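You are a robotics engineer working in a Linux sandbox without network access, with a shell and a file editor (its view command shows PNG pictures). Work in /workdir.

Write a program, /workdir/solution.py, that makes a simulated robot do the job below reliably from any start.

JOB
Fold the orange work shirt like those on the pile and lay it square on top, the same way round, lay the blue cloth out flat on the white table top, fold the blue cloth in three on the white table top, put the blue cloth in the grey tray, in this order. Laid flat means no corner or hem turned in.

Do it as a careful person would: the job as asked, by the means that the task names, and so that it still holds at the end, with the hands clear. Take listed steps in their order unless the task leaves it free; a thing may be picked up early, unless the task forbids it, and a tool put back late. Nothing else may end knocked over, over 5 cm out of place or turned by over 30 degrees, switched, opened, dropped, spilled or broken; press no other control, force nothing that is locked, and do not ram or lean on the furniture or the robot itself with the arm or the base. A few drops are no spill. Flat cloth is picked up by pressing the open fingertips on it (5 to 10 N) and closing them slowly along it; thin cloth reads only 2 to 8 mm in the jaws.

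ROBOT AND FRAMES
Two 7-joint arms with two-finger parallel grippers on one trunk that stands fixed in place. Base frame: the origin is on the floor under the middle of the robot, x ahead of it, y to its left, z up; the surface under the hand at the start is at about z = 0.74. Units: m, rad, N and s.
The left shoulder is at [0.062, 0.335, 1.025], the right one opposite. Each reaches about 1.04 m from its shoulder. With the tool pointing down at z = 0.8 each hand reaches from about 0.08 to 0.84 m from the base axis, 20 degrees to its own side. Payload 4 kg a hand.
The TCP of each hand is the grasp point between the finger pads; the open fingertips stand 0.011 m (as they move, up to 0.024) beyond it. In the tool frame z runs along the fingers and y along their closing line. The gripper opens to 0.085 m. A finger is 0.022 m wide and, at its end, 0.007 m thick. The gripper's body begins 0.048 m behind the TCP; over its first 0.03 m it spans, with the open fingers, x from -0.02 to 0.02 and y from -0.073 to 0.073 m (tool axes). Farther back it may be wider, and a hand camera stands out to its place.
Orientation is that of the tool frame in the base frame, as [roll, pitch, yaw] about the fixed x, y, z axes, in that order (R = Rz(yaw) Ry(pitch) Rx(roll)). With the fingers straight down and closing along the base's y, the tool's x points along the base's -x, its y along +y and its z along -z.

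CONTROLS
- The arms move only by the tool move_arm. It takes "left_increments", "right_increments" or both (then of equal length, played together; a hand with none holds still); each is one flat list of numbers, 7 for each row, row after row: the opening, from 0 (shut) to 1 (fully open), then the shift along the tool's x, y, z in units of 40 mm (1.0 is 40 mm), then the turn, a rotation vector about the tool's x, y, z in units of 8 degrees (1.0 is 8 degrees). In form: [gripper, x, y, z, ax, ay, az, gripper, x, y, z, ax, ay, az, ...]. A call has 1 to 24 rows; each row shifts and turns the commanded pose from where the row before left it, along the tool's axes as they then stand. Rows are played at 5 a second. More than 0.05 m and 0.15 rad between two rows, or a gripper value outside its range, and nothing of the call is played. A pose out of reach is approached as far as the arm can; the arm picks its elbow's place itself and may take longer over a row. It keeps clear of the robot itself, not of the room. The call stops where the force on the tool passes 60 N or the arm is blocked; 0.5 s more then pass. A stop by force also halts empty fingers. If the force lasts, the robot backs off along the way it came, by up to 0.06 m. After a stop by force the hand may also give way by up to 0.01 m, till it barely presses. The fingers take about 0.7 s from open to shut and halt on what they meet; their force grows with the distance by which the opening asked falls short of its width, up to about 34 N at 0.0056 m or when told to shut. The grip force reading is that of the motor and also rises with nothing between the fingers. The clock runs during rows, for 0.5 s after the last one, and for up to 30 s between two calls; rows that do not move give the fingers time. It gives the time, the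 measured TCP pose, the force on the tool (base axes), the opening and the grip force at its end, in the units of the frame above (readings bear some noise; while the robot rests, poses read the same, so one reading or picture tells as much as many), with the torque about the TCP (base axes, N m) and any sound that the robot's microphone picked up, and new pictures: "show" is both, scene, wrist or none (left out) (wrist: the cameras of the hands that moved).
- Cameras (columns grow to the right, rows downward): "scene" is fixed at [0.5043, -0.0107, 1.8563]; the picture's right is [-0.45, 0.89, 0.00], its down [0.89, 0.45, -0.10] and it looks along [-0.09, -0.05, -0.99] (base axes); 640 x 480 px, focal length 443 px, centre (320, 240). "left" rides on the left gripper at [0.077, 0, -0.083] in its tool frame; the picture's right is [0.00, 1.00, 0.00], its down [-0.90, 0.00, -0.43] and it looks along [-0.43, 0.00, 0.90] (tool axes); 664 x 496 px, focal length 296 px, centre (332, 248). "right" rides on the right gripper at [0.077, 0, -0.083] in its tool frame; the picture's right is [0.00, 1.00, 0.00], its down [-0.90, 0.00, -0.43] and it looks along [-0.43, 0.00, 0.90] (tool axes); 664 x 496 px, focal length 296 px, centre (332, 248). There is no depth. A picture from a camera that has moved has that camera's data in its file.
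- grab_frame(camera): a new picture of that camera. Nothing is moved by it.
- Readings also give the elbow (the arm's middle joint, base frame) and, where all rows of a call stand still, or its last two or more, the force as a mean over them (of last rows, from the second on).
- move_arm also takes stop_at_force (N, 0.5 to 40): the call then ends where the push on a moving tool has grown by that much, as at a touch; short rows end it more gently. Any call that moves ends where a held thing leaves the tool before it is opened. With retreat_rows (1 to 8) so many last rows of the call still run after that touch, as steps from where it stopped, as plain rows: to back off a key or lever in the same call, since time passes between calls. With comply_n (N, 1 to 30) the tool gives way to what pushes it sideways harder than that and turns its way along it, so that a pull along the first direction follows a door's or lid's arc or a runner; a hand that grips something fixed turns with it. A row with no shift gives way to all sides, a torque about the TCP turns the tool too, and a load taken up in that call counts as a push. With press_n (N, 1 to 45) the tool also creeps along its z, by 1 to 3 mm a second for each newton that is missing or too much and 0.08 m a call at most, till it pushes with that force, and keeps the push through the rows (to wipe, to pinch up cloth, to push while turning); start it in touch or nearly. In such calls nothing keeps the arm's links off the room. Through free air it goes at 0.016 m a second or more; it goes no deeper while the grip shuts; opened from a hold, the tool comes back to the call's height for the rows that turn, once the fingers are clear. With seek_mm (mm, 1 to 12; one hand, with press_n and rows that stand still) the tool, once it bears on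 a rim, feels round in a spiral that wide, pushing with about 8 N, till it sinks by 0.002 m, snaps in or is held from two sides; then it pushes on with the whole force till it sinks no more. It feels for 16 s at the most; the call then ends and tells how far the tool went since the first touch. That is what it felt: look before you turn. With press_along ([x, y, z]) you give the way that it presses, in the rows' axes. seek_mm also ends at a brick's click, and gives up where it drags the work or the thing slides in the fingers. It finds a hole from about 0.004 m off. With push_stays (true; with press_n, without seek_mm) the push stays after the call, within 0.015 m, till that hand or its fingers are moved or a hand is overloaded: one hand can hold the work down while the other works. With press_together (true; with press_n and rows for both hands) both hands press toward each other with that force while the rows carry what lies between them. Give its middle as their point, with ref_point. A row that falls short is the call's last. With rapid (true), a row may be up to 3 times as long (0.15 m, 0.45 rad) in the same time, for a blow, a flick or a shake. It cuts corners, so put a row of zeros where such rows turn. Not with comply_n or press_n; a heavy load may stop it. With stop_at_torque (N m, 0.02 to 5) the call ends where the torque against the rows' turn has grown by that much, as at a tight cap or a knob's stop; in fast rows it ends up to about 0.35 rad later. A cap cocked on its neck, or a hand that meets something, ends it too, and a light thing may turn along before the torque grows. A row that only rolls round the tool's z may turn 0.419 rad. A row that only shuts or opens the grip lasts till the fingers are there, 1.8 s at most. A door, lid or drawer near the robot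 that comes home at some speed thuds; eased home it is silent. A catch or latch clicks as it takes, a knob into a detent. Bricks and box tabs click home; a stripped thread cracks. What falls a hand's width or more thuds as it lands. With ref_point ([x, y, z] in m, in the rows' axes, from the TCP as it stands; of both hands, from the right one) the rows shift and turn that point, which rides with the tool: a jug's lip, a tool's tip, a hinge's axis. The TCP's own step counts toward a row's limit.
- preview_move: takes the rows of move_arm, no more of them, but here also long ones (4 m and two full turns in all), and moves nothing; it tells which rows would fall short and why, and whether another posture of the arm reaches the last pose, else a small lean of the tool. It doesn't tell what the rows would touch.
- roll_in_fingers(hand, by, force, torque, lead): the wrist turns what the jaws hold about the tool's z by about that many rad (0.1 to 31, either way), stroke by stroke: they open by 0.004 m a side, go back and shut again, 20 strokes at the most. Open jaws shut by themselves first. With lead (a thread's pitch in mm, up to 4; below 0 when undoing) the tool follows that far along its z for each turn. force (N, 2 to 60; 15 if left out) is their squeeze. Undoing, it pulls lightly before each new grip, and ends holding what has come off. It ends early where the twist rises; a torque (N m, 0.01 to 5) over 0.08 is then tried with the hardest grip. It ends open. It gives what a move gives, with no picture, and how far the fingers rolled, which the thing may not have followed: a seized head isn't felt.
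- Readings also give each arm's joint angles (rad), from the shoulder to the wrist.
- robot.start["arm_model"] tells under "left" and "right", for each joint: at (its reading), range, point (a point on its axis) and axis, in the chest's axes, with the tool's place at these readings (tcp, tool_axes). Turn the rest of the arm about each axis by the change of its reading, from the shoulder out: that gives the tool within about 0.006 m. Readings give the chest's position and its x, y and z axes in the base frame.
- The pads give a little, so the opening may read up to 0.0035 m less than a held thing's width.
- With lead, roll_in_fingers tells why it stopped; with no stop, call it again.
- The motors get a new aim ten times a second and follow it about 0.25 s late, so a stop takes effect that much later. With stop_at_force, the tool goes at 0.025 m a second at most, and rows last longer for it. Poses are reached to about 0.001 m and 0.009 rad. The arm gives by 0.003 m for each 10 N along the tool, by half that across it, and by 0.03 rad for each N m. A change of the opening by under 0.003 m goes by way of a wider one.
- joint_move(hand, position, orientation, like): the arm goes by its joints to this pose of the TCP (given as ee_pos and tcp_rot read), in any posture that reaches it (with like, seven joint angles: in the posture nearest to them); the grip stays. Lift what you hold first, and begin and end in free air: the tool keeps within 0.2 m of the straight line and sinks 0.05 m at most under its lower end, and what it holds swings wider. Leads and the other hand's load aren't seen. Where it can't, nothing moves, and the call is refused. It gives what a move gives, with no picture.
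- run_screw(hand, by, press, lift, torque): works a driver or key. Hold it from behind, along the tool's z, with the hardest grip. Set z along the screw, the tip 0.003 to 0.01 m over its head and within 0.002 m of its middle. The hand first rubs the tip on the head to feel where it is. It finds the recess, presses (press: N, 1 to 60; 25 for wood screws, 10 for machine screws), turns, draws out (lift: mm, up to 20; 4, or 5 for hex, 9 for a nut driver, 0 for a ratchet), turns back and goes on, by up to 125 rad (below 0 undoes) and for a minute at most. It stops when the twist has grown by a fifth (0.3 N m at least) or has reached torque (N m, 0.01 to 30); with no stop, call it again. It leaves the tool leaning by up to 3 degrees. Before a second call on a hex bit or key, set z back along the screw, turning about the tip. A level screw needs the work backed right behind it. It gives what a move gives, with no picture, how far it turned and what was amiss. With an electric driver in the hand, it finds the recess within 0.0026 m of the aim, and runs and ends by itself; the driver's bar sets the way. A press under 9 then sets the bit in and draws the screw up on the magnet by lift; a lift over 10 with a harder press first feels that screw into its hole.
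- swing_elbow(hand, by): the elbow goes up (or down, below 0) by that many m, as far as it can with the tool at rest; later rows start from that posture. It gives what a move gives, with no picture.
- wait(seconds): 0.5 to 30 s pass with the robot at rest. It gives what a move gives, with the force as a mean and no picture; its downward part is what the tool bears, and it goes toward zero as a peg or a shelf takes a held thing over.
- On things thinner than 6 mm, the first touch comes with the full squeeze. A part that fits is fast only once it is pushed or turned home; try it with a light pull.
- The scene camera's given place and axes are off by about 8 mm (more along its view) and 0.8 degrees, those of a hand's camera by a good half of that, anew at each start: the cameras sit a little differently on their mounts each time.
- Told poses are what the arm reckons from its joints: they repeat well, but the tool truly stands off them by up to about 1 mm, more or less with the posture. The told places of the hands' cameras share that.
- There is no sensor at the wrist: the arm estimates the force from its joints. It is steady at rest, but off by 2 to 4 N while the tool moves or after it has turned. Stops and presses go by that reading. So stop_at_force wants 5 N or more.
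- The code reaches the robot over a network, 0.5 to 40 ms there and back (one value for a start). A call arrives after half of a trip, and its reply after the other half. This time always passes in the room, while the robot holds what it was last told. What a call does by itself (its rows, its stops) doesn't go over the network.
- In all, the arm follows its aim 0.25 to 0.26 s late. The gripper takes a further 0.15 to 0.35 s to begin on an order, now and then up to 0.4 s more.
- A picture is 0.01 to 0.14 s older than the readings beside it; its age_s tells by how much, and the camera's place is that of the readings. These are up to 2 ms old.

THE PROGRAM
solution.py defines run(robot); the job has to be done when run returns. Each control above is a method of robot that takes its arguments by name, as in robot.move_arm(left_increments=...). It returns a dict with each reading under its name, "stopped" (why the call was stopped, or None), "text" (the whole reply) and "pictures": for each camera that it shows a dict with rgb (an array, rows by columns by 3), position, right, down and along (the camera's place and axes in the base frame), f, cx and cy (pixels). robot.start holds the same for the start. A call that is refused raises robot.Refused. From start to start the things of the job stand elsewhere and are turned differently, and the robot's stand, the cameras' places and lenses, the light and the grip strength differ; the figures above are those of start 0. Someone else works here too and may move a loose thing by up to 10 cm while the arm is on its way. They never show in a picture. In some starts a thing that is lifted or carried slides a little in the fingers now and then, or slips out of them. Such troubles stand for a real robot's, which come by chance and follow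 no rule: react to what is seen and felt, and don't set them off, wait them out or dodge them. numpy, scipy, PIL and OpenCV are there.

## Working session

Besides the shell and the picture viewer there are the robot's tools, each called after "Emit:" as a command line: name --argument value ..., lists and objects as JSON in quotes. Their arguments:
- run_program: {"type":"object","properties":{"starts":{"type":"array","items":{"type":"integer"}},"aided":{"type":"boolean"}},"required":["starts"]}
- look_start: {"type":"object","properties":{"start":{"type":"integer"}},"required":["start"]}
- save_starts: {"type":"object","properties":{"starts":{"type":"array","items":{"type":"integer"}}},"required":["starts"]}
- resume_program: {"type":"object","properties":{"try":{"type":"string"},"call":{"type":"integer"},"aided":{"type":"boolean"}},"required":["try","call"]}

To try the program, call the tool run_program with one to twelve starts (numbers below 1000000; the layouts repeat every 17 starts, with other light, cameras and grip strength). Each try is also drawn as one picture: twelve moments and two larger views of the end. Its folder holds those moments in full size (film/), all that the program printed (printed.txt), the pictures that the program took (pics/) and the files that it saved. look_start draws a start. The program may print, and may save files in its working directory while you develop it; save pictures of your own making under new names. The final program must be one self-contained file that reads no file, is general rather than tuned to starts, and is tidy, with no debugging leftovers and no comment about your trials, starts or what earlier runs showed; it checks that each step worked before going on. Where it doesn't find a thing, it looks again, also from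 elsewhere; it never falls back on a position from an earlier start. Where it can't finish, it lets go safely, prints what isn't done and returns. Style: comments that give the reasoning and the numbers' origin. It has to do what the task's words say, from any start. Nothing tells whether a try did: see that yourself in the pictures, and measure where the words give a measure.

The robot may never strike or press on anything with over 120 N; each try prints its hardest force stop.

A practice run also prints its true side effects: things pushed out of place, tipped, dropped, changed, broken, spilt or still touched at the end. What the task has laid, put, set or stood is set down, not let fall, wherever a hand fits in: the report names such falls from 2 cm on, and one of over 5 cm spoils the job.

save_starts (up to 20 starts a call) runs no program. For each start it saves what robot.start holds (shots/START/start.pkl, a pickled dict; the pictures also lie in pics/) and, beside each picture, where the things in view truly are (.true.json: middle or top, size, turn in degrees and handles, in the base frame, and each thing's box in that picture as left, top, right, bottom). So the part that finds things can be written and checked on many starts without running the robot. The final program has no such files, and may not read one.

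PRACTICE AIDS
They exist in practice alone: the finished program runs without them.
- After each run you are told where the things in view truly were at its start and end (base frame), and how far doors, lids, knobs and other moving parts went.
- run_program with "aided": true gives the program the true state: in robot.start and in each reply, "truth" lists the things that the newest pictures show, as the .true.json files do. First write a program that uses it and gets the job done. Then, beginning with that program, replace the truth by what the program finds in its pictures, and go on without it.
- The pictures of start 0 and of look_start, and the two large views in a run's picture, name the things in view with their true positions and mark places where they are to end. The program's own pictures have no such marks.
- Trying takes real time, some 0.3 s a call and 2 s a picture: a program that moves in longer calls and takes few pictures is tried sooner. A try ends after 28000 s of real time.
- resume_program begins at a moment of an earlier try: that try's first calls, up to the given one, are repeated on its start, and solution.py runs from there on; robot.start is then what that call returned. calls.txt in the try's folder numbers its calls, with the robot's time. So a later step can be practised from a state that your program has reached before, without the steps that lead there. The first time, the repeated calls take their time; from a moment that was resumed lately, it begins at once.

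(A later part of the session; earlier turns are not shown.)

View /workdir/tmp/m.jpg

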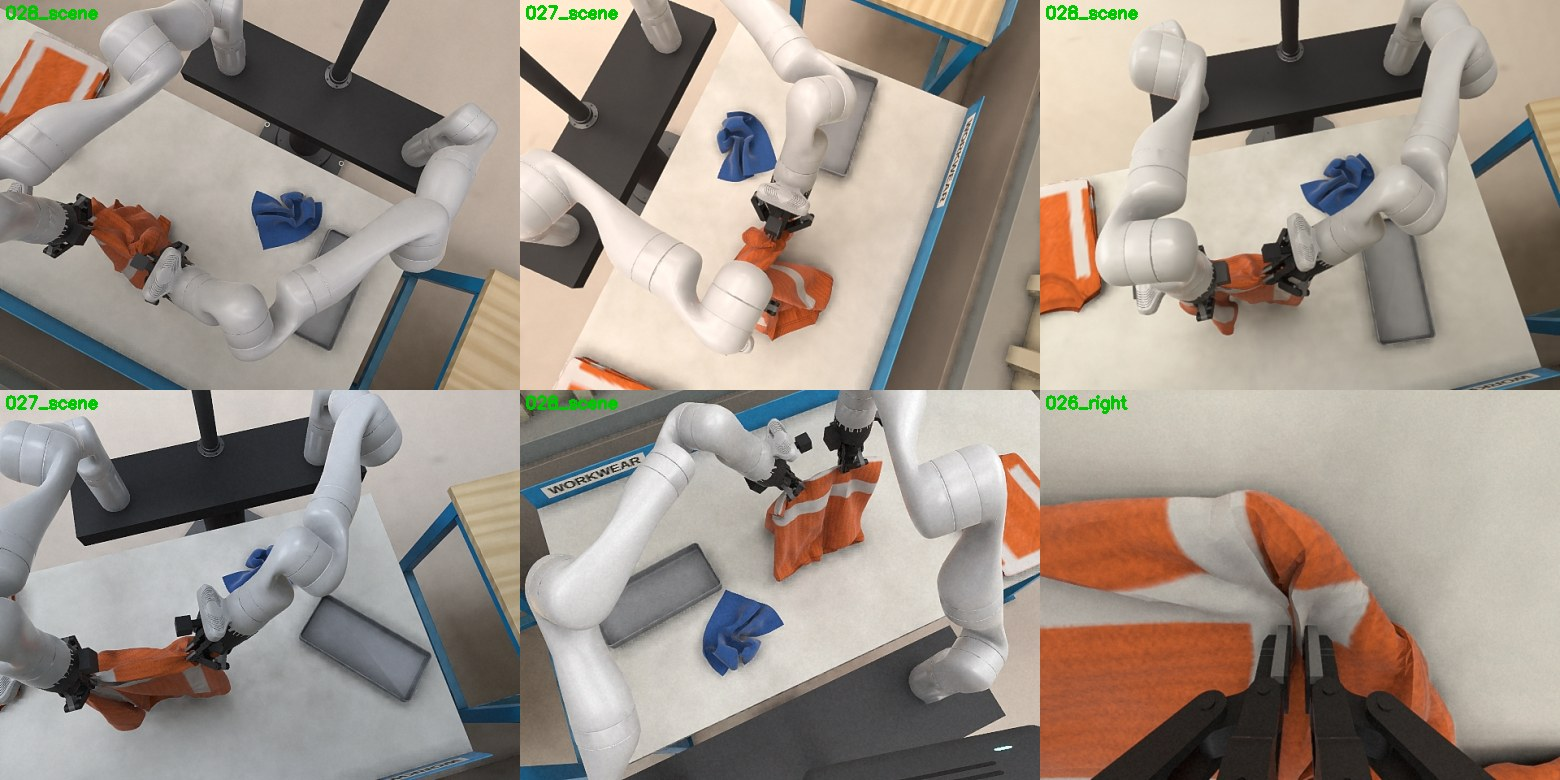

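```bash
cd /workdir && ls && cat src/base.py && cat src/sig.py && cat src/e4.py
```

```text
kin.py
mont.py
pics
rect.py
runs
shots
solution.py
src
start0
tmp
tools.py
import time
import numpy as np
import cv2
from scipy.spatial.transform import Rotation as Rot

LOG = []
def log(*a):
    LOG.append(' '.join(str(x) for x in a)); open('log.txt', 'w').write('\n'.join(LOG) + '\n')
HANDS = ('left', 'right')
DOWN = np.diag([1.0, -1.0, -1.0])

def unit(v):
    v = np.asarray(v, float)
    return v / (np.linalg.norm(v) + 1e-12)

def tool(yaw=0.0, lean=0.0, toward=0.0):
    """Fingers down, turned by yaw; then leant by `lean` so that the fingertips point toward the heading `toward`."""
    axis = np.array([np.sin(toward), -np.cos(toward), 0.0])
    return Rot.from_rotvec(axis * lean).as_matrix() @ Rot.from_euler('z', yaw).as_matrix() @ DOWN

class Bot:
    def __init__(self, robot):
        self.robot = robot
        self.now = dict(robot.start)
        self.grip = {h: min(1.0, self.now[h + '_opening'] / 0.085) for h in HANDS}
    def pos(self, h):
        return np.array(self.now[h + '_ee_pos'], float)
    def rot(self, h):
        return Rot.from_euler('xyz', self.now[h + '_tcp_rot']).as_matrix()
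    def force(self, h):
        return np.array(self.now[h + '_wrist_force'], float)
    def rows(self, h, poses):
        p, R = self.pos(h), self.rot(h)
        out = []
        for q, Q, g in poses:
            d = R.T @ (q - p)
            w = Rot.from_matrix(R.T @ Q).as_rotvec()
            n, a = np.linalg.norm(d), np.linalg.norm(w)
            if n > 0.0495: d *= 0.0495 / n
            if a > 0.148: w *= 0.148 / a
            out += [float(np.clip(g, 0, 1))] + list(d / 0.04) + list(w / np.radians(8))
            p, R = p + R @ d, R @ Rot.from_rotvec(w).as_matrix()
        return [float(v) for v in out]
    def play(self, paths, **kw):
        n = max(len(p) for p in paths.values())
        paths = {h: list(p) + [p[-1]] * (n - len(p)) for h, p in paths.items()}
        calls = -(-n // 24)
        for k in range(calls):
            a, b = k * n // calls, (k + 1) * n // calls
            args = {h + '_increments': self.rows(h, p[a:b]) for h, p in paths.items()}
            r = self.robot.move_arm(**args, **kw)
            self.now.update(r)
            for h, p in paths.items(): self.grip[h] = p[b - 1][2]
            miss = max(np.linalg.norm(self.pos(h) - p[b - 1][0]) for h, p in paths.items())
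            if r['stopped'] or (miss > 0.008 and 'press_n' not in kw):
                log('SHORT', round(miss, 3), r['stopped'], [l for l in r['text'].split('\n') if not l.startswith(('left_', 'right_', 'chest', 'time'))], self.now['left_joint angles'], self.now['right_joint angles'])
                return r['stopped'] or 'short'
        return None
    def go(self, ways, step=0.045, turn=0.14, **kw):
        """ways: hand -> list of (p, R or None, grip or None); legs are played together."""
        cur = {h: (self.pos(h), self.rot(h), self.grip[h]) for h in ways}
        paths = {h: [] for h in ways}
        for i in range(max(len(w) for w in ways.values())):
            nxt, n = {}, 1
            for h, w in ways.items():
                q, Q, g = (tuple(w[min(i, len(w) - 1)]) + (None, None))[:3]
                p, R, g0 = cur[h]
                nxt[h] = (p if q is None else np.asarray(q, float), R if Q is None else Q, g0 if g is None else g)
                ang = Rot.from_matrix(R.T @ nxt[h][1]).magnitude()
                n = max(n, int(np.ceil(np.linalg.norm(nxt[h][0] - p) / step - 1e-6)), int(np.ceil(ang / turn - 1e-6)))
            for h in ways:
                p, R, g0 = cur[h]
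                q, Q, g = nxt[h]
                w = Rot.from_matrix(R.T @ Q).as_rotvec()
                for k in range(1, n + 1):
                    s = k / n
                    paths[h].append((p + s * (q - p), R @ Rot.from_rotvec(s * w).as_matrix(), g0 + s * (g - g0)))
            cur = nxt
        return self.play(paths, **kw)
    def still(self, grips, **kw):
        return self.play({h: [(self.pos(h), self.rot(h), g) for g in gs] for h, gs in grips.items()}, **kw)
    def see(self, cam):
        r = self.robot.grab_frame(camera=cam)
        return r['pictures'][cam]
    def say(self, tag=''):
        s = f"[{self.now['time']:.1f}] {tag}"
        for h in HANDS:
            s += f" |{h[0]} {np.round(self.pos(h),3).tolist()} o{self.now[h+'_opening']*1000:.1f} g{self.now[h+'_grasp_force']}"
        LOG.append(s)
        open('log.txt', 'w').write('\n'.join(LOG) + '\n')

TABLE = 0.74
TIP = 0.023
SHOULDER = {'left': np.array([0.06, 0.33, 1.025]), 'right': np.array([0.06, -0.33, 1.025])}
UP = np.array([0, 0, 1.0])

def V(*a):
    return np.array(a, float)

def reachable(h, tip, R, limit=0.715):
    return np.linalg.norm(tip - (0.31 + TIP) * R[:, 2] - SHOULDER[h]) <= limit

def at(h, tip, yaw=0.0, lean=0.0, toward=0.0, grip=None, level=False):
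    """Pose with the fingertips at tip; leant further, away from the shoulder, if the reach asks for it."""
    tip = np.asarray(tip, float)
    R0 = tool(yaw, lean, toward)
    out = tip - SHOULDER[h]
    axis = unit(np.cross(UP, -out) * 1.0)
    axis = unit(np.cross(-UP, out))
    if level:
        axis = R0[:, 1] * np.sign(R0[:, 1] @ axis)
    span = lambda R: np.linalg.norm(tip - (0.31 + TIP) * R[:, 2] - SHOULDER[h])
    sign = -1 if span(R0) < 0.28 else 1
    for a in np.arange(0, 1.5, 0.02):
        R = Rot.from_rotvec(axis * a * sign).as_matrix() @ R0
        if 0.28 <= span(R) <= 0.715:
            break
    return tip - TIP * R[:, 2], R, grip

def tip_of(b, h):
    return b.pos(h) + TIP * b.rot(h)[:, 2]


L, R_ = 'left', 'right'
def pose(tip, R, grip=None):
    return np.asarray(tip, float) - TIP * R[:, 2], R, grip

def home(b):
    for h, y in ((L, 0.33), (R_, -0.45)):
        p, R, _ = pose(V(0.5, y, 1.0), tool(0, 0.3, 0))
        r = b.robot.joint_move(hand=h, position=[float(v) for v in p], orientation=[float(v) for v in Rot.from_matrix(R).as_euler('xyz')], like=[0, 0.5, 0, 1.3, 0, 1.2, 0])
        b.now.update(r)
    b.say('home')

def pinch(b, spots, opening=0.5, press=7, rows=4, show='none', over=0.09):
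    """spots: hand -> (tip xyz, R)"""
    ways = {}
    for h, (tip, R) in spots.items():
        low = 0.011 * abs(R[2, 0]) + 0.0425 * opening * abs(R[2, 1])
        ways[h] = [pose(tip + UP * over, R, opening), pose(tip + UP * (low + 0.004), R, opening)]
    b.go(ways)
    for h in spots:
        along = [float(v) for v in b.rot(h).T @ -UP]
        gs = [opening] * 4 + list(np.linspace(opening, 0, rows + 1)[1:])
        b.play({h: [(b.pos(h), b.rot(h), g) for g in gs]}, press_n=press, press_along=along, show=show)
        b.say('pinched')

def shirt_truth(b, tag):
    for t in b.now.get('truth', []):
        if t['name'] == 'orange work shirt':
            log(tag, 'own', t['own_corners'], 'neck', t['neck'], 'ext', t['corners'], 'top', t['top_z'], 'open', t['lies_open'])

def look(b, h, xy, height=0.42, other=None, show='both'):
    """Hand camera straight above xy."""
    R = tool(0, 0.445, 0)
    cam = V(xy[0], xy[1], TABLE + height)
    p = cam - R @ V(0.077, 0, -0.083)
    ways = {h: [(b.pos(h) + UP * 0.08, None, None), (p, R, 1.0)]}
    if other is not None:
        o = L if h == R_ else R_
        ways[o] = [(b.pos(o) + UP * 0.08, None, None), other]
    b.go(ways, show=show)
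SIG = {0: [0.5412, 0.049, 0.4751, -0.4094], 1: [0.5127, 0.3127, 0.5097, -0.1885], 2: [0.5111, 0.1844, 0.4312, -0.1593], 3: [0.5355, 0.0922, 0.5214, -0.3476], 4: [0.4528, 0.0824, 0.4852, -0.2441], 5: [0.4939, 0.2262, 0.4856, -0.244], 6: [0.3751, 0.0305, 0.4635, -0.4227], 7: [0.5325, 0.1089, 0.4486, -0.3064], 8: [0.5274, 0.1306, 0.4683, -0.275], 9: [0.4431, 0.1234, 0.5502, -0.4046], 10: [0.5297, 0.1236, 0.4554, -0.2965], 11: [0.5209, 0.1538, 0.4851, -0.2453], 12: [0.4478, 0.1044, 0.4483, -0.308], 13: [0.3745, 0.0338, 0.4434, -0.3145], 14: [0.5136, 0.3597, 0.5335, -0.1026], 15: [0.5, 0.2113, 0.4352, -0.1478], 16: [0.5413, 0.0481, 0.5522, -0.4656]}
def layout(robot):
    v = np.array(robot.start["left_ee_pos"][:2] + robot.start["right_ee_pos"][:2])
    return min(SIG, key=lambda k: np.abs(v - SIG[k]).sum())
Z = TABLE; Y = V(0, 1, 0); H = np.pi / 2
def side_fold(b, hem, sh, n, RL, RR, path, show='none', opening=0.5):
    pinch(b, {L: (hem, RL), R_: (sh, RR)}, show=show, opening=opening)
    for leg in path:
        b.go({L: [pose(hem + n * s + UP * z, RL) for s, z in leg], R_: [pose(sh + n * s + UP * z, RR) for s, z in leg]}, step=0.03, show=show)
        b.say('leg')
    b.still({L: [0.35], R_: [0.35]})

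def half(b, x, yl, yr, lift, opening, xf, extra=0.03):
    pinch(b, {L: (V(x, yl, Z), tool(-H, 0.6, -H)), R_: (V(x, yr, Z), tool(-H))}, opening=opening, show='wrist')
    def seq(ws, **kw):
        b.go({L: [at(L, V(a, yl, Z + z), -H, 0.6, -H) for a, z in ws], R_: [at(R_, V(a, yr, Z + z), -H) for a, z in ws]}, **kw); b.say('seq')
    top = xf + lift + extra
    seq([(x + 0.3 * (top - x), lift * 0.55), (top, lift)], step=0.03, show='scene')
    seq([(top - 0.04, lift - 0.02), (xf + 0.05, 0.05), (xf, 0.022)], step=0.03)
    b.still({L: [0.4], R_: [0.4]})

def run(robot):
    b = Bot(robot)
    T = {t['name']: t for t in robot.start['truth']}
    sh = T['orange work shirt']; hx = sh['own_corners'][0][0]; cy = sh['neck'][1]
    k = layout(robot)
    order, d, lift, tr = {0: ('P1', .07, .36, ('y', .09)), 6: ('P1', .09, .36, ('y', .14)), 7: ('P1', .05, .36, ('x', .09)), 13: ('P1', .07, .29, ('hang', 0)),
          16: ('P1', .09, .29, ('y', .06)), 3: ('P2', 0, .36, ('y', .09)), 4: ('P3', .07, .36, ('y', .09)), 9: ('P1', .08, .32, ('collar', 0))}[k]
    log(k, order, d, lift, tr)
    t0 = time.time()
    park = pose(V(0.45, 0.3, 1.0), tool(-0.7, 0.3, -0.7))
    home(b)
    RL = tool(-H, 0.7, -H); RR = tool(0, 0.9, 0)
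    shift = 0.10; c = cy + shift; xf = hx + 0.0
    left_path = [[(0.03, 0.08), (0.14, 0.24)], [(0.12, 0.20), (-0.05, 0.03), (-shift + 0.01, 0.012)]]
    right_path = [[(0.07, 0.08), (0.22, 0.24)], [(0.2, 0.20), (0.04, 0.04), (0.005, 0.012)]]
    if order in ('P1', 'P3'):
        side_fold(b, V(hx + 0.025, cy + 0.143, Z), V(hx + 0.625, cy + 0.143, Z), -Y, RL, RR, left_path)
    if order == 'P1':
        side_fold(b, V(hx + 0.025, c - 0.143, Z), V(hx + 0.625, c - 0.143, Z), Y, RL, RR, right_path)
        half(b, hx + 0.32, c + 0.143 - d, c - 0.143 + d, lift, 0.7, xf)
    elif order == 'P3':
        half(b, hx + 0.32, c + 0.143 - d, c - 0.2, lift, 0.7, xf)
    else:
        half(b, hx + 0.32, cy + 0.2, cy - 0.2, lift, 0.5, xf)
    look(b, R_, (hx + 0.15, c - 0.1), other=park); shirt_truth(b, 'half')
    RS = tool(0, 0.2, 0)
    if order == 'P2':
        side_fold(b, V(xf + 0.02, cy + 0.143, Z), V(xf + 0.29, cy + 0.143, Z), -Y, RL, RS, left_path, opening=0.7)
    if order != 'P1':
        side_fold(b, V(xf + 0.02, c - 0.143, Z), V(xf + 0.29, c - 0.143, Z), Y, RL, RS, right_path, opening=0.7)
        look(b, R_, (hx + 0.15, c - 0.1), other=park); shirt_truth(b, 'sides')
    px, py = hx + 0.159, cy - 0.436
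    if tr[0] in 'xy':
        R = tool(0 if tr[0] == 'y' else -H)
        y0 = c - 0.143 + (0.012 if tr[0] == 'y' else 0.02)
        p0 = V(xf + 0.155, y0, Z)
        pinch(b, {R_: (p0, R)}, opening=0.8, show='wrist')
        y1 = py + y0 - c
        b.go({R_: [pose(V(p0[0], y0 - 0.02, Z + tr[1]), R), pose(V(px - 0.01, py + 0.1, Z + tr[1]), R)]}, step=0.025, show='both'); b.say('mid')
        b.go({R_: [pose(V(px - 0.01, y1 + 0.06, Z + tr[1]), R), pose(V(px - 0.01, y1, Z + 0.052), R)]}, step=0.025, show='wrist'); b.say('end')
    elif tr[0] == 'hang':
        pinch(b, {R_: (V(xf + 0.005, c, Z), tool(-H))}, opening=0.8, show='wrist')
        b.go({R_: [at(R_, V(xf + 0.2, c, Z + 0.25), -H), at(R_, V(xf + 0.35, c, Z + 0.44), -H), at(R_, V(px + 0.23, py, Z + 0.44), -H)]}, step=0.035, show='both'); b.say('mid')
        b.go({R_: [at(R_, V(px + 0.18, py, Z + 0.38), -H), at(R_, V(px - 0.13, py, Z + 0.09), -H), at(R_, V(px - 0.17, py, Z + 0.055), -H)]}, step=0.03, show='wrist'); b.say('end')
    else:
        pinch(b, {R_: (V(xf + 0.29, c, Z), tool(-H))}, opening=0.8, show='wrist')
        b.go({R_: [at(R_, V(xf + 0.15, c, Z + 0.2), -H), at(R_, V(xf + 0.12, c, Z + 0.40), -H), at(R_, V(px - 0.19, py, Z + 0.40), -H)]}, step=0.035, show='both'); b.say('mid')
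        b.go({R_: [at(R_, V(px - 0.17, py, Z + 0.33), -H), at(R_, V(px + 0.09, py, Z + 0.09), -H), at(R_, V(px + 0.125, py, Z + 0.055), -H)]}, step=0.03, show='wrist'); b.say('end')
    b.still({R_: [0.5]})
    look(b, R_, (hx + 0.05, py), show='both'); shirt_truth(b, 'pile')
    log('real', time.time() - t0)
```

```bash
cd /workdir && cat src/e3.py && cat tools.py rect.py mont.py kin.py && ls runs
```

```text
def side_fold(b, hem, sh, n, RL, RR, path, show='none'):
    pinch(b, {L: (hem, RL), R_: (sh, RR)}, show=show)
    for leg in path:
        b.go({L: [pose(hem + n * s + UP * z, RL) for s, z in leg], R_: [pose(sh + n * s + UP * z, RR) for s, z in leg]}, step=0.03, show=show)
        b.say('leg')
    b.still({L: [0.35], R_: [0.35]})

def run(robot):
    b = Bot(robot)
    T = {t['name']: t for t in robot.start['truth']}
    sh = T['orange work shirt']; hx = sh['own_corners'][0][0]; cy = sh['neck'][1]
    key = (round(hx, 3), round(cy, 2))
    t0 = time.time(); Z = TABLE
    park = pose(V(0.45, 0.3, 1.0), tool(-0.7, 0.3, -0.7))
    home(b)
    RL = tool(-np.pi / 2, 0.7, -np.pi / 2)
    RR = tool(0, 0.8 if hx < 0.3 else 0.95, 0)
    Y = V(0, 1, 0)
    shift = 0.11
    side_fold(b, V(hx + 0.025, cy + 0.143, Z), V(hx + 0.625, cy + 0.143, Z), -Y, RL, RR,
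              [[(0.03, 0.08), (0.14, 0.24)], [(0.12, 0.20), (-0.06, 0.03), (-shift + 0.01, 0.012)]], show='wrist')
    look(b, R_, (hx + 0.3, cy + shift - 0.05), other=park); shirt_truth(b, 'left')
    c = cy + shift
    side_fold(b, V(hx + 0.025, c - 0.143, Z), V(hx + 0.625, c - 0.143, Z), Y, RL, RR,
              [[(0.07, 0.08), (0.22, 0.24)], [(0.2, 0.20), (0.04, 0.04), (0.005, 0.012)]], show='wrist')
    look(b, R_, (hx + 0.3, c), other=park); shirt_truth(b, 'right')
    x = hx + 0.325
    RL = tool(-np.pi / 2, 0.5, -np.pi / 2); RR = tool(np.pi / 2, 0.0, np.pi / 2)
    pinch(b, {L: (V(x, c + 0.125, Z), RL), R_: (V(x, c - 0.125, Z), RR)}, opening=0.6, show='wrist')
    def seq(ws, **kw):
        b.go({L: [at(L, V(a, c + 0.125, Z + z), -np.pi / 2, 0.5, -np.pi / 2) for a, z in ws], R_: [at(R_, V(a, c - 0.125, Z + z), np.pi / 2) for a, z in ws]}, **kw); b.say('seq')
    seq([(x, 0.2), (x + 0.06, 0.37)], step=0.03, show='both')
    seq([(x + 0.03, 0.33), (x - 0.24, 0.06), (x - 0.325, 0.018)], step=0.03, show='wrist')
    b.still({L: [0.4], R_: [0.4]})
    look(b, R_, (hx + 0.25, c - 0.1), other=park); shirt_truth(b, 'half')
    log('real', time.time() - t0)
import numpy as np, cv2, pickle, json, os
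from PIL import Image
def loadpic(path):
    d=json.load(open(path.replace('.png','.json')))
    d={k:(np.array(v) if isinstance(v,list) else v) for k,v in d.items()}
    d['rgb']=np.array(Image.open(path).convert('RGB'))
    return d
def start(i): return pickle.load(open(f'/workdir/shots/{i}/start.pkl','rb'))
def project(p,P):
    d=np.asarray(P)-p['position']
    z=d@p['along']
    return np.stack([p['cx']+p['f']*(d@p['right'])/z,p['cy']+p['f']*(d@p['down'])/z],-1),z
def top(p,x0,x1,y0,y1,z=0.742,res=0.002,grid=True):
    xs=np.arange(x1,x0,-res); ys=np.arange(y1,y0,-res)
    X,Y=np.meshgrid(xs,ys,indexing='ij')
    uv,zz=project(p,np.stack([X,Y,np.full_like(X,z)],-1))
    uv[zz<0.01]=-10
    im=cv2.remap(p['rgb'],uv[...,0].astype('f4')-.5,uv[...,1].astype('f4')-.5,cv2.INTER_CUBIC)[:,:,::-1].copy()
    if grid:
        for x in np.arange(np.ceil(x0*10)/10,x1,0.1):
            r=int(round((x1-x)/res)); cv2.putText(im,f'{x:.1f}',(0,r),0,0.4,(0,160,0),1)
            for y in np.arange(np.ceil(y0*10)/10,y1,0.1):
                c=int(round((y1-y)/res)); cv2.drawMarker(im,(c,r),(0,160,0),0,5)
        for y in np.arange(np.ceil(y0*10)/10,y1,0.1):
            c=int(round((y1-y)/res)); cv2.putText(im,f'{y:.1f}',(c,10),0,0.4,(0,160,0),1)
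    return im
import sys
from tools import *
# usage: rect.py cols x0 x1 dy res  file:cy ...
cols=int(sys.argv[1]); x0,x1,dy,res=map(float,sys.argv[2:6])
ims=[]
for a in sys.argv[6:]:
    parts=a.split(':'); f=parts[0]; cy=float(parts[1]); z=float(parts[2]) if len(parts)>2 else 0.748
    im=top(loadpic(f),x0,x1,cy-dy,cy+dy,z=z,res=res)
    cv2.putText(im,f.split('/')[-3]+'/'+f.split('/')[-1][:-4],(30,28),0,0.45,(255,0,0),1)
    ims.append(im)
h=min(i.shape[0] for i in ims); w=min(i.shape[1] for i in ims); ims=[i[:h,:w] for i in ims]
while len(ims)%cols: ims.append(np.zeros_like(ims[0]))
cv2.imwrite('/workdir/tmp/m.jpg',np.vstack([np.hstack(ims[i:i+cols]) for i in range(0,len(ims),cols)]),[cv2.IMWRITE_JPEG_QUALITY,90])
import sys,cv2,numpy as np
def mont(files,out,cols=3,w=664,h=496):
    ims=[]
    for f in files:
        im=cv2.imread(f) if isinstance(f,str) else f
        im=cv2.resize(im,(w,h),interpolation=cv2.INTER_AREA)
        if isinstance(f,str): cv2.putText(im,f.split('/')[-1][:-4],(5,18),0,0.55,(0,200,0),2)
        ims.append(im)
    while len(ims)%cols: ims.append(np.zeros_like(ims[0]))
    cv2.imwrite(out,np.vstack([np.hstack(ims[i:i+cols]) for i in range(0,len(ims),cols)]),[cv2.IMWRITE_JPEG_QUALITY,88])
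if __name__=='__main__':
    cols=int(sys.argv[1]); w=int(sys.argv[2])
    mont(sys.argv[3:],'/workdir/tmp/m.jpg',cols,w,w*3//4)
import numpy as np, pickle
from scipy.spatial.transform import Rotation as Rot
S=pickle.load(open('/workdir/shots/0/start.pkl','rb'))
M=S['arm_model']; CH=np.array([0,0,1.0248])
def fk(h,q):
    m=M[h]; R=np.eye(3); t=np.zeros(3); pts=[]; axs=[]
    for a,p,x,qi in zip(m['at'],m['point'],m['axis'],q):
        p=np.array(p);x=np.array(x)/np.linalg.norm(x)
        pts.append(R@p+t+CH); axs.append(R@x)
        Ri=Rot.from_rotvec(x*(qi-a)).as_matrix()
        t=t+R@(p-Ri@p); R=R@Ri
    return R@np.array(m['tcp'])+t+CH, R@np.array(m['tool_axes']).T, np.array(pts), np.array(axs)
002_start1
003_start1
004_start1
004_start14
004_start2
004_start5
005_start0
005_start1
006_start0
006_start13
006_start16
006_start3
006_start4
006_start6
006_start7
006_start9
```

View /workdir/start0/pics/000_scene.png

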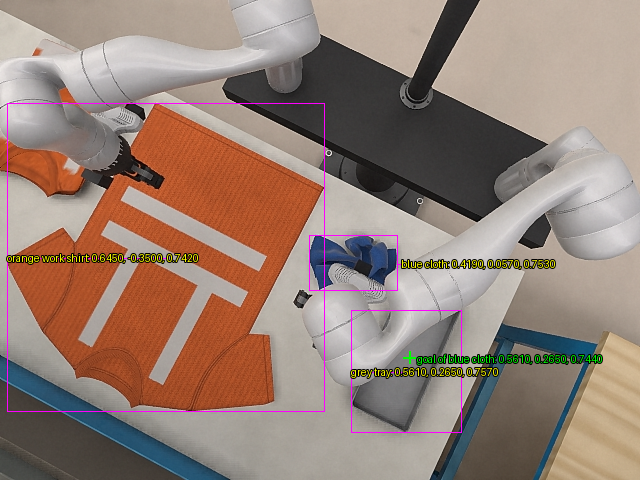

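```bash
cd /workdir && cat runs/006_start3/calls.txt | cut -c1-110 && cat runs/006_start3/log.txt | cut -c1-250 && ls runs/006_start3/pics | grep png
```

```text
1 8.2 s joint_move
2 15.5 s joint_move
3 18.9 s move_arm
4 22.6 s move_arm
5 26.2 s move_arm
6 29.5 s move_arm
7 33.7 s move_arm
8 35.0 s move_arm
9 38.4 s move_arm
10 42.5 s move_arm
11 46.3 s move_arm
12 51.2 s move_arm
13 53.8 s move_arm
14 56.9 s move_arm
15 59.1 s move_arm
16 61.5 s move_arm
17 66.3 s move_arm
18 75.2 s move_arm
19 78.2 s move_arm
20 81.1 s move_arm
21 82.5 s move_arm
22 86.4 s move_arm
23 88.4 s move_arm
24 92.3 s move_arm
25 96.1 s move_arm
26 98.6 s move_arm
27 100.8 s move_arm
28 103.0 s move_arm
3 P2 0 0.36 ('y', 0.09)
[15.5] home |l [0.493, 0.33, 1.022] o85.1 g0.1 |r [0.493, -0.45, 1.022] o85.1 g0.0
[22.6] pinched |l [0.603, -0.088, 0.768] o3.5 g32.5 |r [0.598, -0.5, 0.767] o42.5 g0.0
[26.2] pinched |l [0.603, -0.088, 0.768] o3.5 g32.7 |r [0.599, -0.5, 0.766] o4.0 g23.0
SHORT 0.008 None ["left joints allow a turn about the tool's z of: [2.094, -4.189]", "right joints allow a turn about the tool's z of: [1.92, -4.363]"] [0.197, 0.976, -0.929, 0.469, 0.26, 1.422, 0.979] [-0.204, 0.759, 0.286, 0.501, -0.218, 1.765, -1.
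[29.5] seq |l [0.666, -0.088, 1.11] o3.3 g32.5 |r [0.666, -0.5, 1.121] o4.0 g23.1
[33.7] seq |l [0.28, -0.087, 0.781] o3.3 g32.4 |r [0.279, -0.499, 0.783] o4.0 g21.7
half own [[0.538, -0.052, 0.742], [0.522, -0.525, 0.742], [0.49, -0.531, 0.741], [0.5, -0.048, 0.741]] neck [0.625, -0.295, 0.742] ext [[0.519, 0.003, 0.753], [0.271, -0.054, 0.75], [0.272, -0.545, 0.748], [0.536, -0.583, 0.745]] top 0.765 open 0.54
[46.3] pinched |l [0.299, -0.143, 0.769] o6.4 g26.9 |r [0.564, -0.156, 0.769] o58.7 g0.0
[51.2] pinched |l [0.299, -0.143, 0.769] o6.4 g26.2 |r [0.564, -0.156, 0.768] o4.0 g32.5
[53.8] leg |l [0.297, -0.283, 0.991] o5.5 g23.4 |r [0.564, -0.296, 1.0] o4.0 g32.5
[56.9] leg |l [0.298, -0.053, 0.773] o5.5 g23.7 |r [0.563, -0.068, 0.774] o4.0 g32.6
[66.3] pinched |l [0.3, -0.33, 0.769] o5.9 g26.3 |r [0.564, -0.344, 0.769] o59.6 g0.1
[75.2] pinched |l [0.3, -0.33, 0.769] o5.9 g26.2 |r [0.564, -0.344, 0.768] o6.8 g4.4
[78.2] leg |l [0.299, -0.108, 0.992] o5.9 g25.6 |r [0.563, -0.124, 1.002] o6.4 g3.7
[81.1] leg |l [0.298, -0.325, 0.771] o5.9 g26.0 |r [0.563, -0.338, 0.774] o6.4 g4.3
sides own [[0.51, -0.166, 0.742], [0.539, -0.274, 0.742], [0.497, -0.238, 0.742], [0.436, -0.189, 0.746]] neck [0.605, -0.2, 0.742] ext [[0.57, -0.07, 0.756], [0.251, -0.073, 0.77], [0.31, -0.391, 0.751], [0.583, -0.355, 0.766]] top 0.802 open 0.32
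[92.3] pinched |l [0.444, 0.305, 1.022] o29.9 g0.1 |r [0.434, -0.33, 0.778] o11.2 g33.0
[96.1] mid |l [0.444, 0.305, 1.022] o29.9 g0.1 |r [0.425, -0.637, 0.852] o10.8 g32.2
[98.6] end |l [0.444, 0.305, 1.022] o29.9 g0.0 |r [0.426, -0.867, 0.817] o10.8 g32.2
pile own [[0.535, -0.568, 0.742], [0.51, -0.806, 0.797], [0.467, -0.777, 0.782], [0.466, -0.449, 0.741]] neck [0.596, -0.765, 0.782] ext [[0.441, -0.423, 0.75], [0.266, -0.52, 0.743], [0.373, -0.894, 0.798], [0.591, -0.796, 0.792]] top 0.83 open 0.36
real 1101.9871501922607
000_left.png
000_right.png
000_scene.png
006_left.png
008_right.png
009_scene.png
013_left.png
013_right.png
013_scene.png
032_left.png
032_right.png
032_scene.png
034_right.png
036_right.png
036_scene.png
037_right.png
039_right.png
039_scene.png
```

```bash
cd /workdir && python mont.py 3 664 runs/006_start3/pics/013_right.png runs/006_start3/pics/032_right.png runs/006_start3/pics/032_scene.png runs/006_start3/pics/032_left.png runs/006_start3/pics/039_right.png runs/006_start3/pics/039_scene.png
```

```text
(no output)
```

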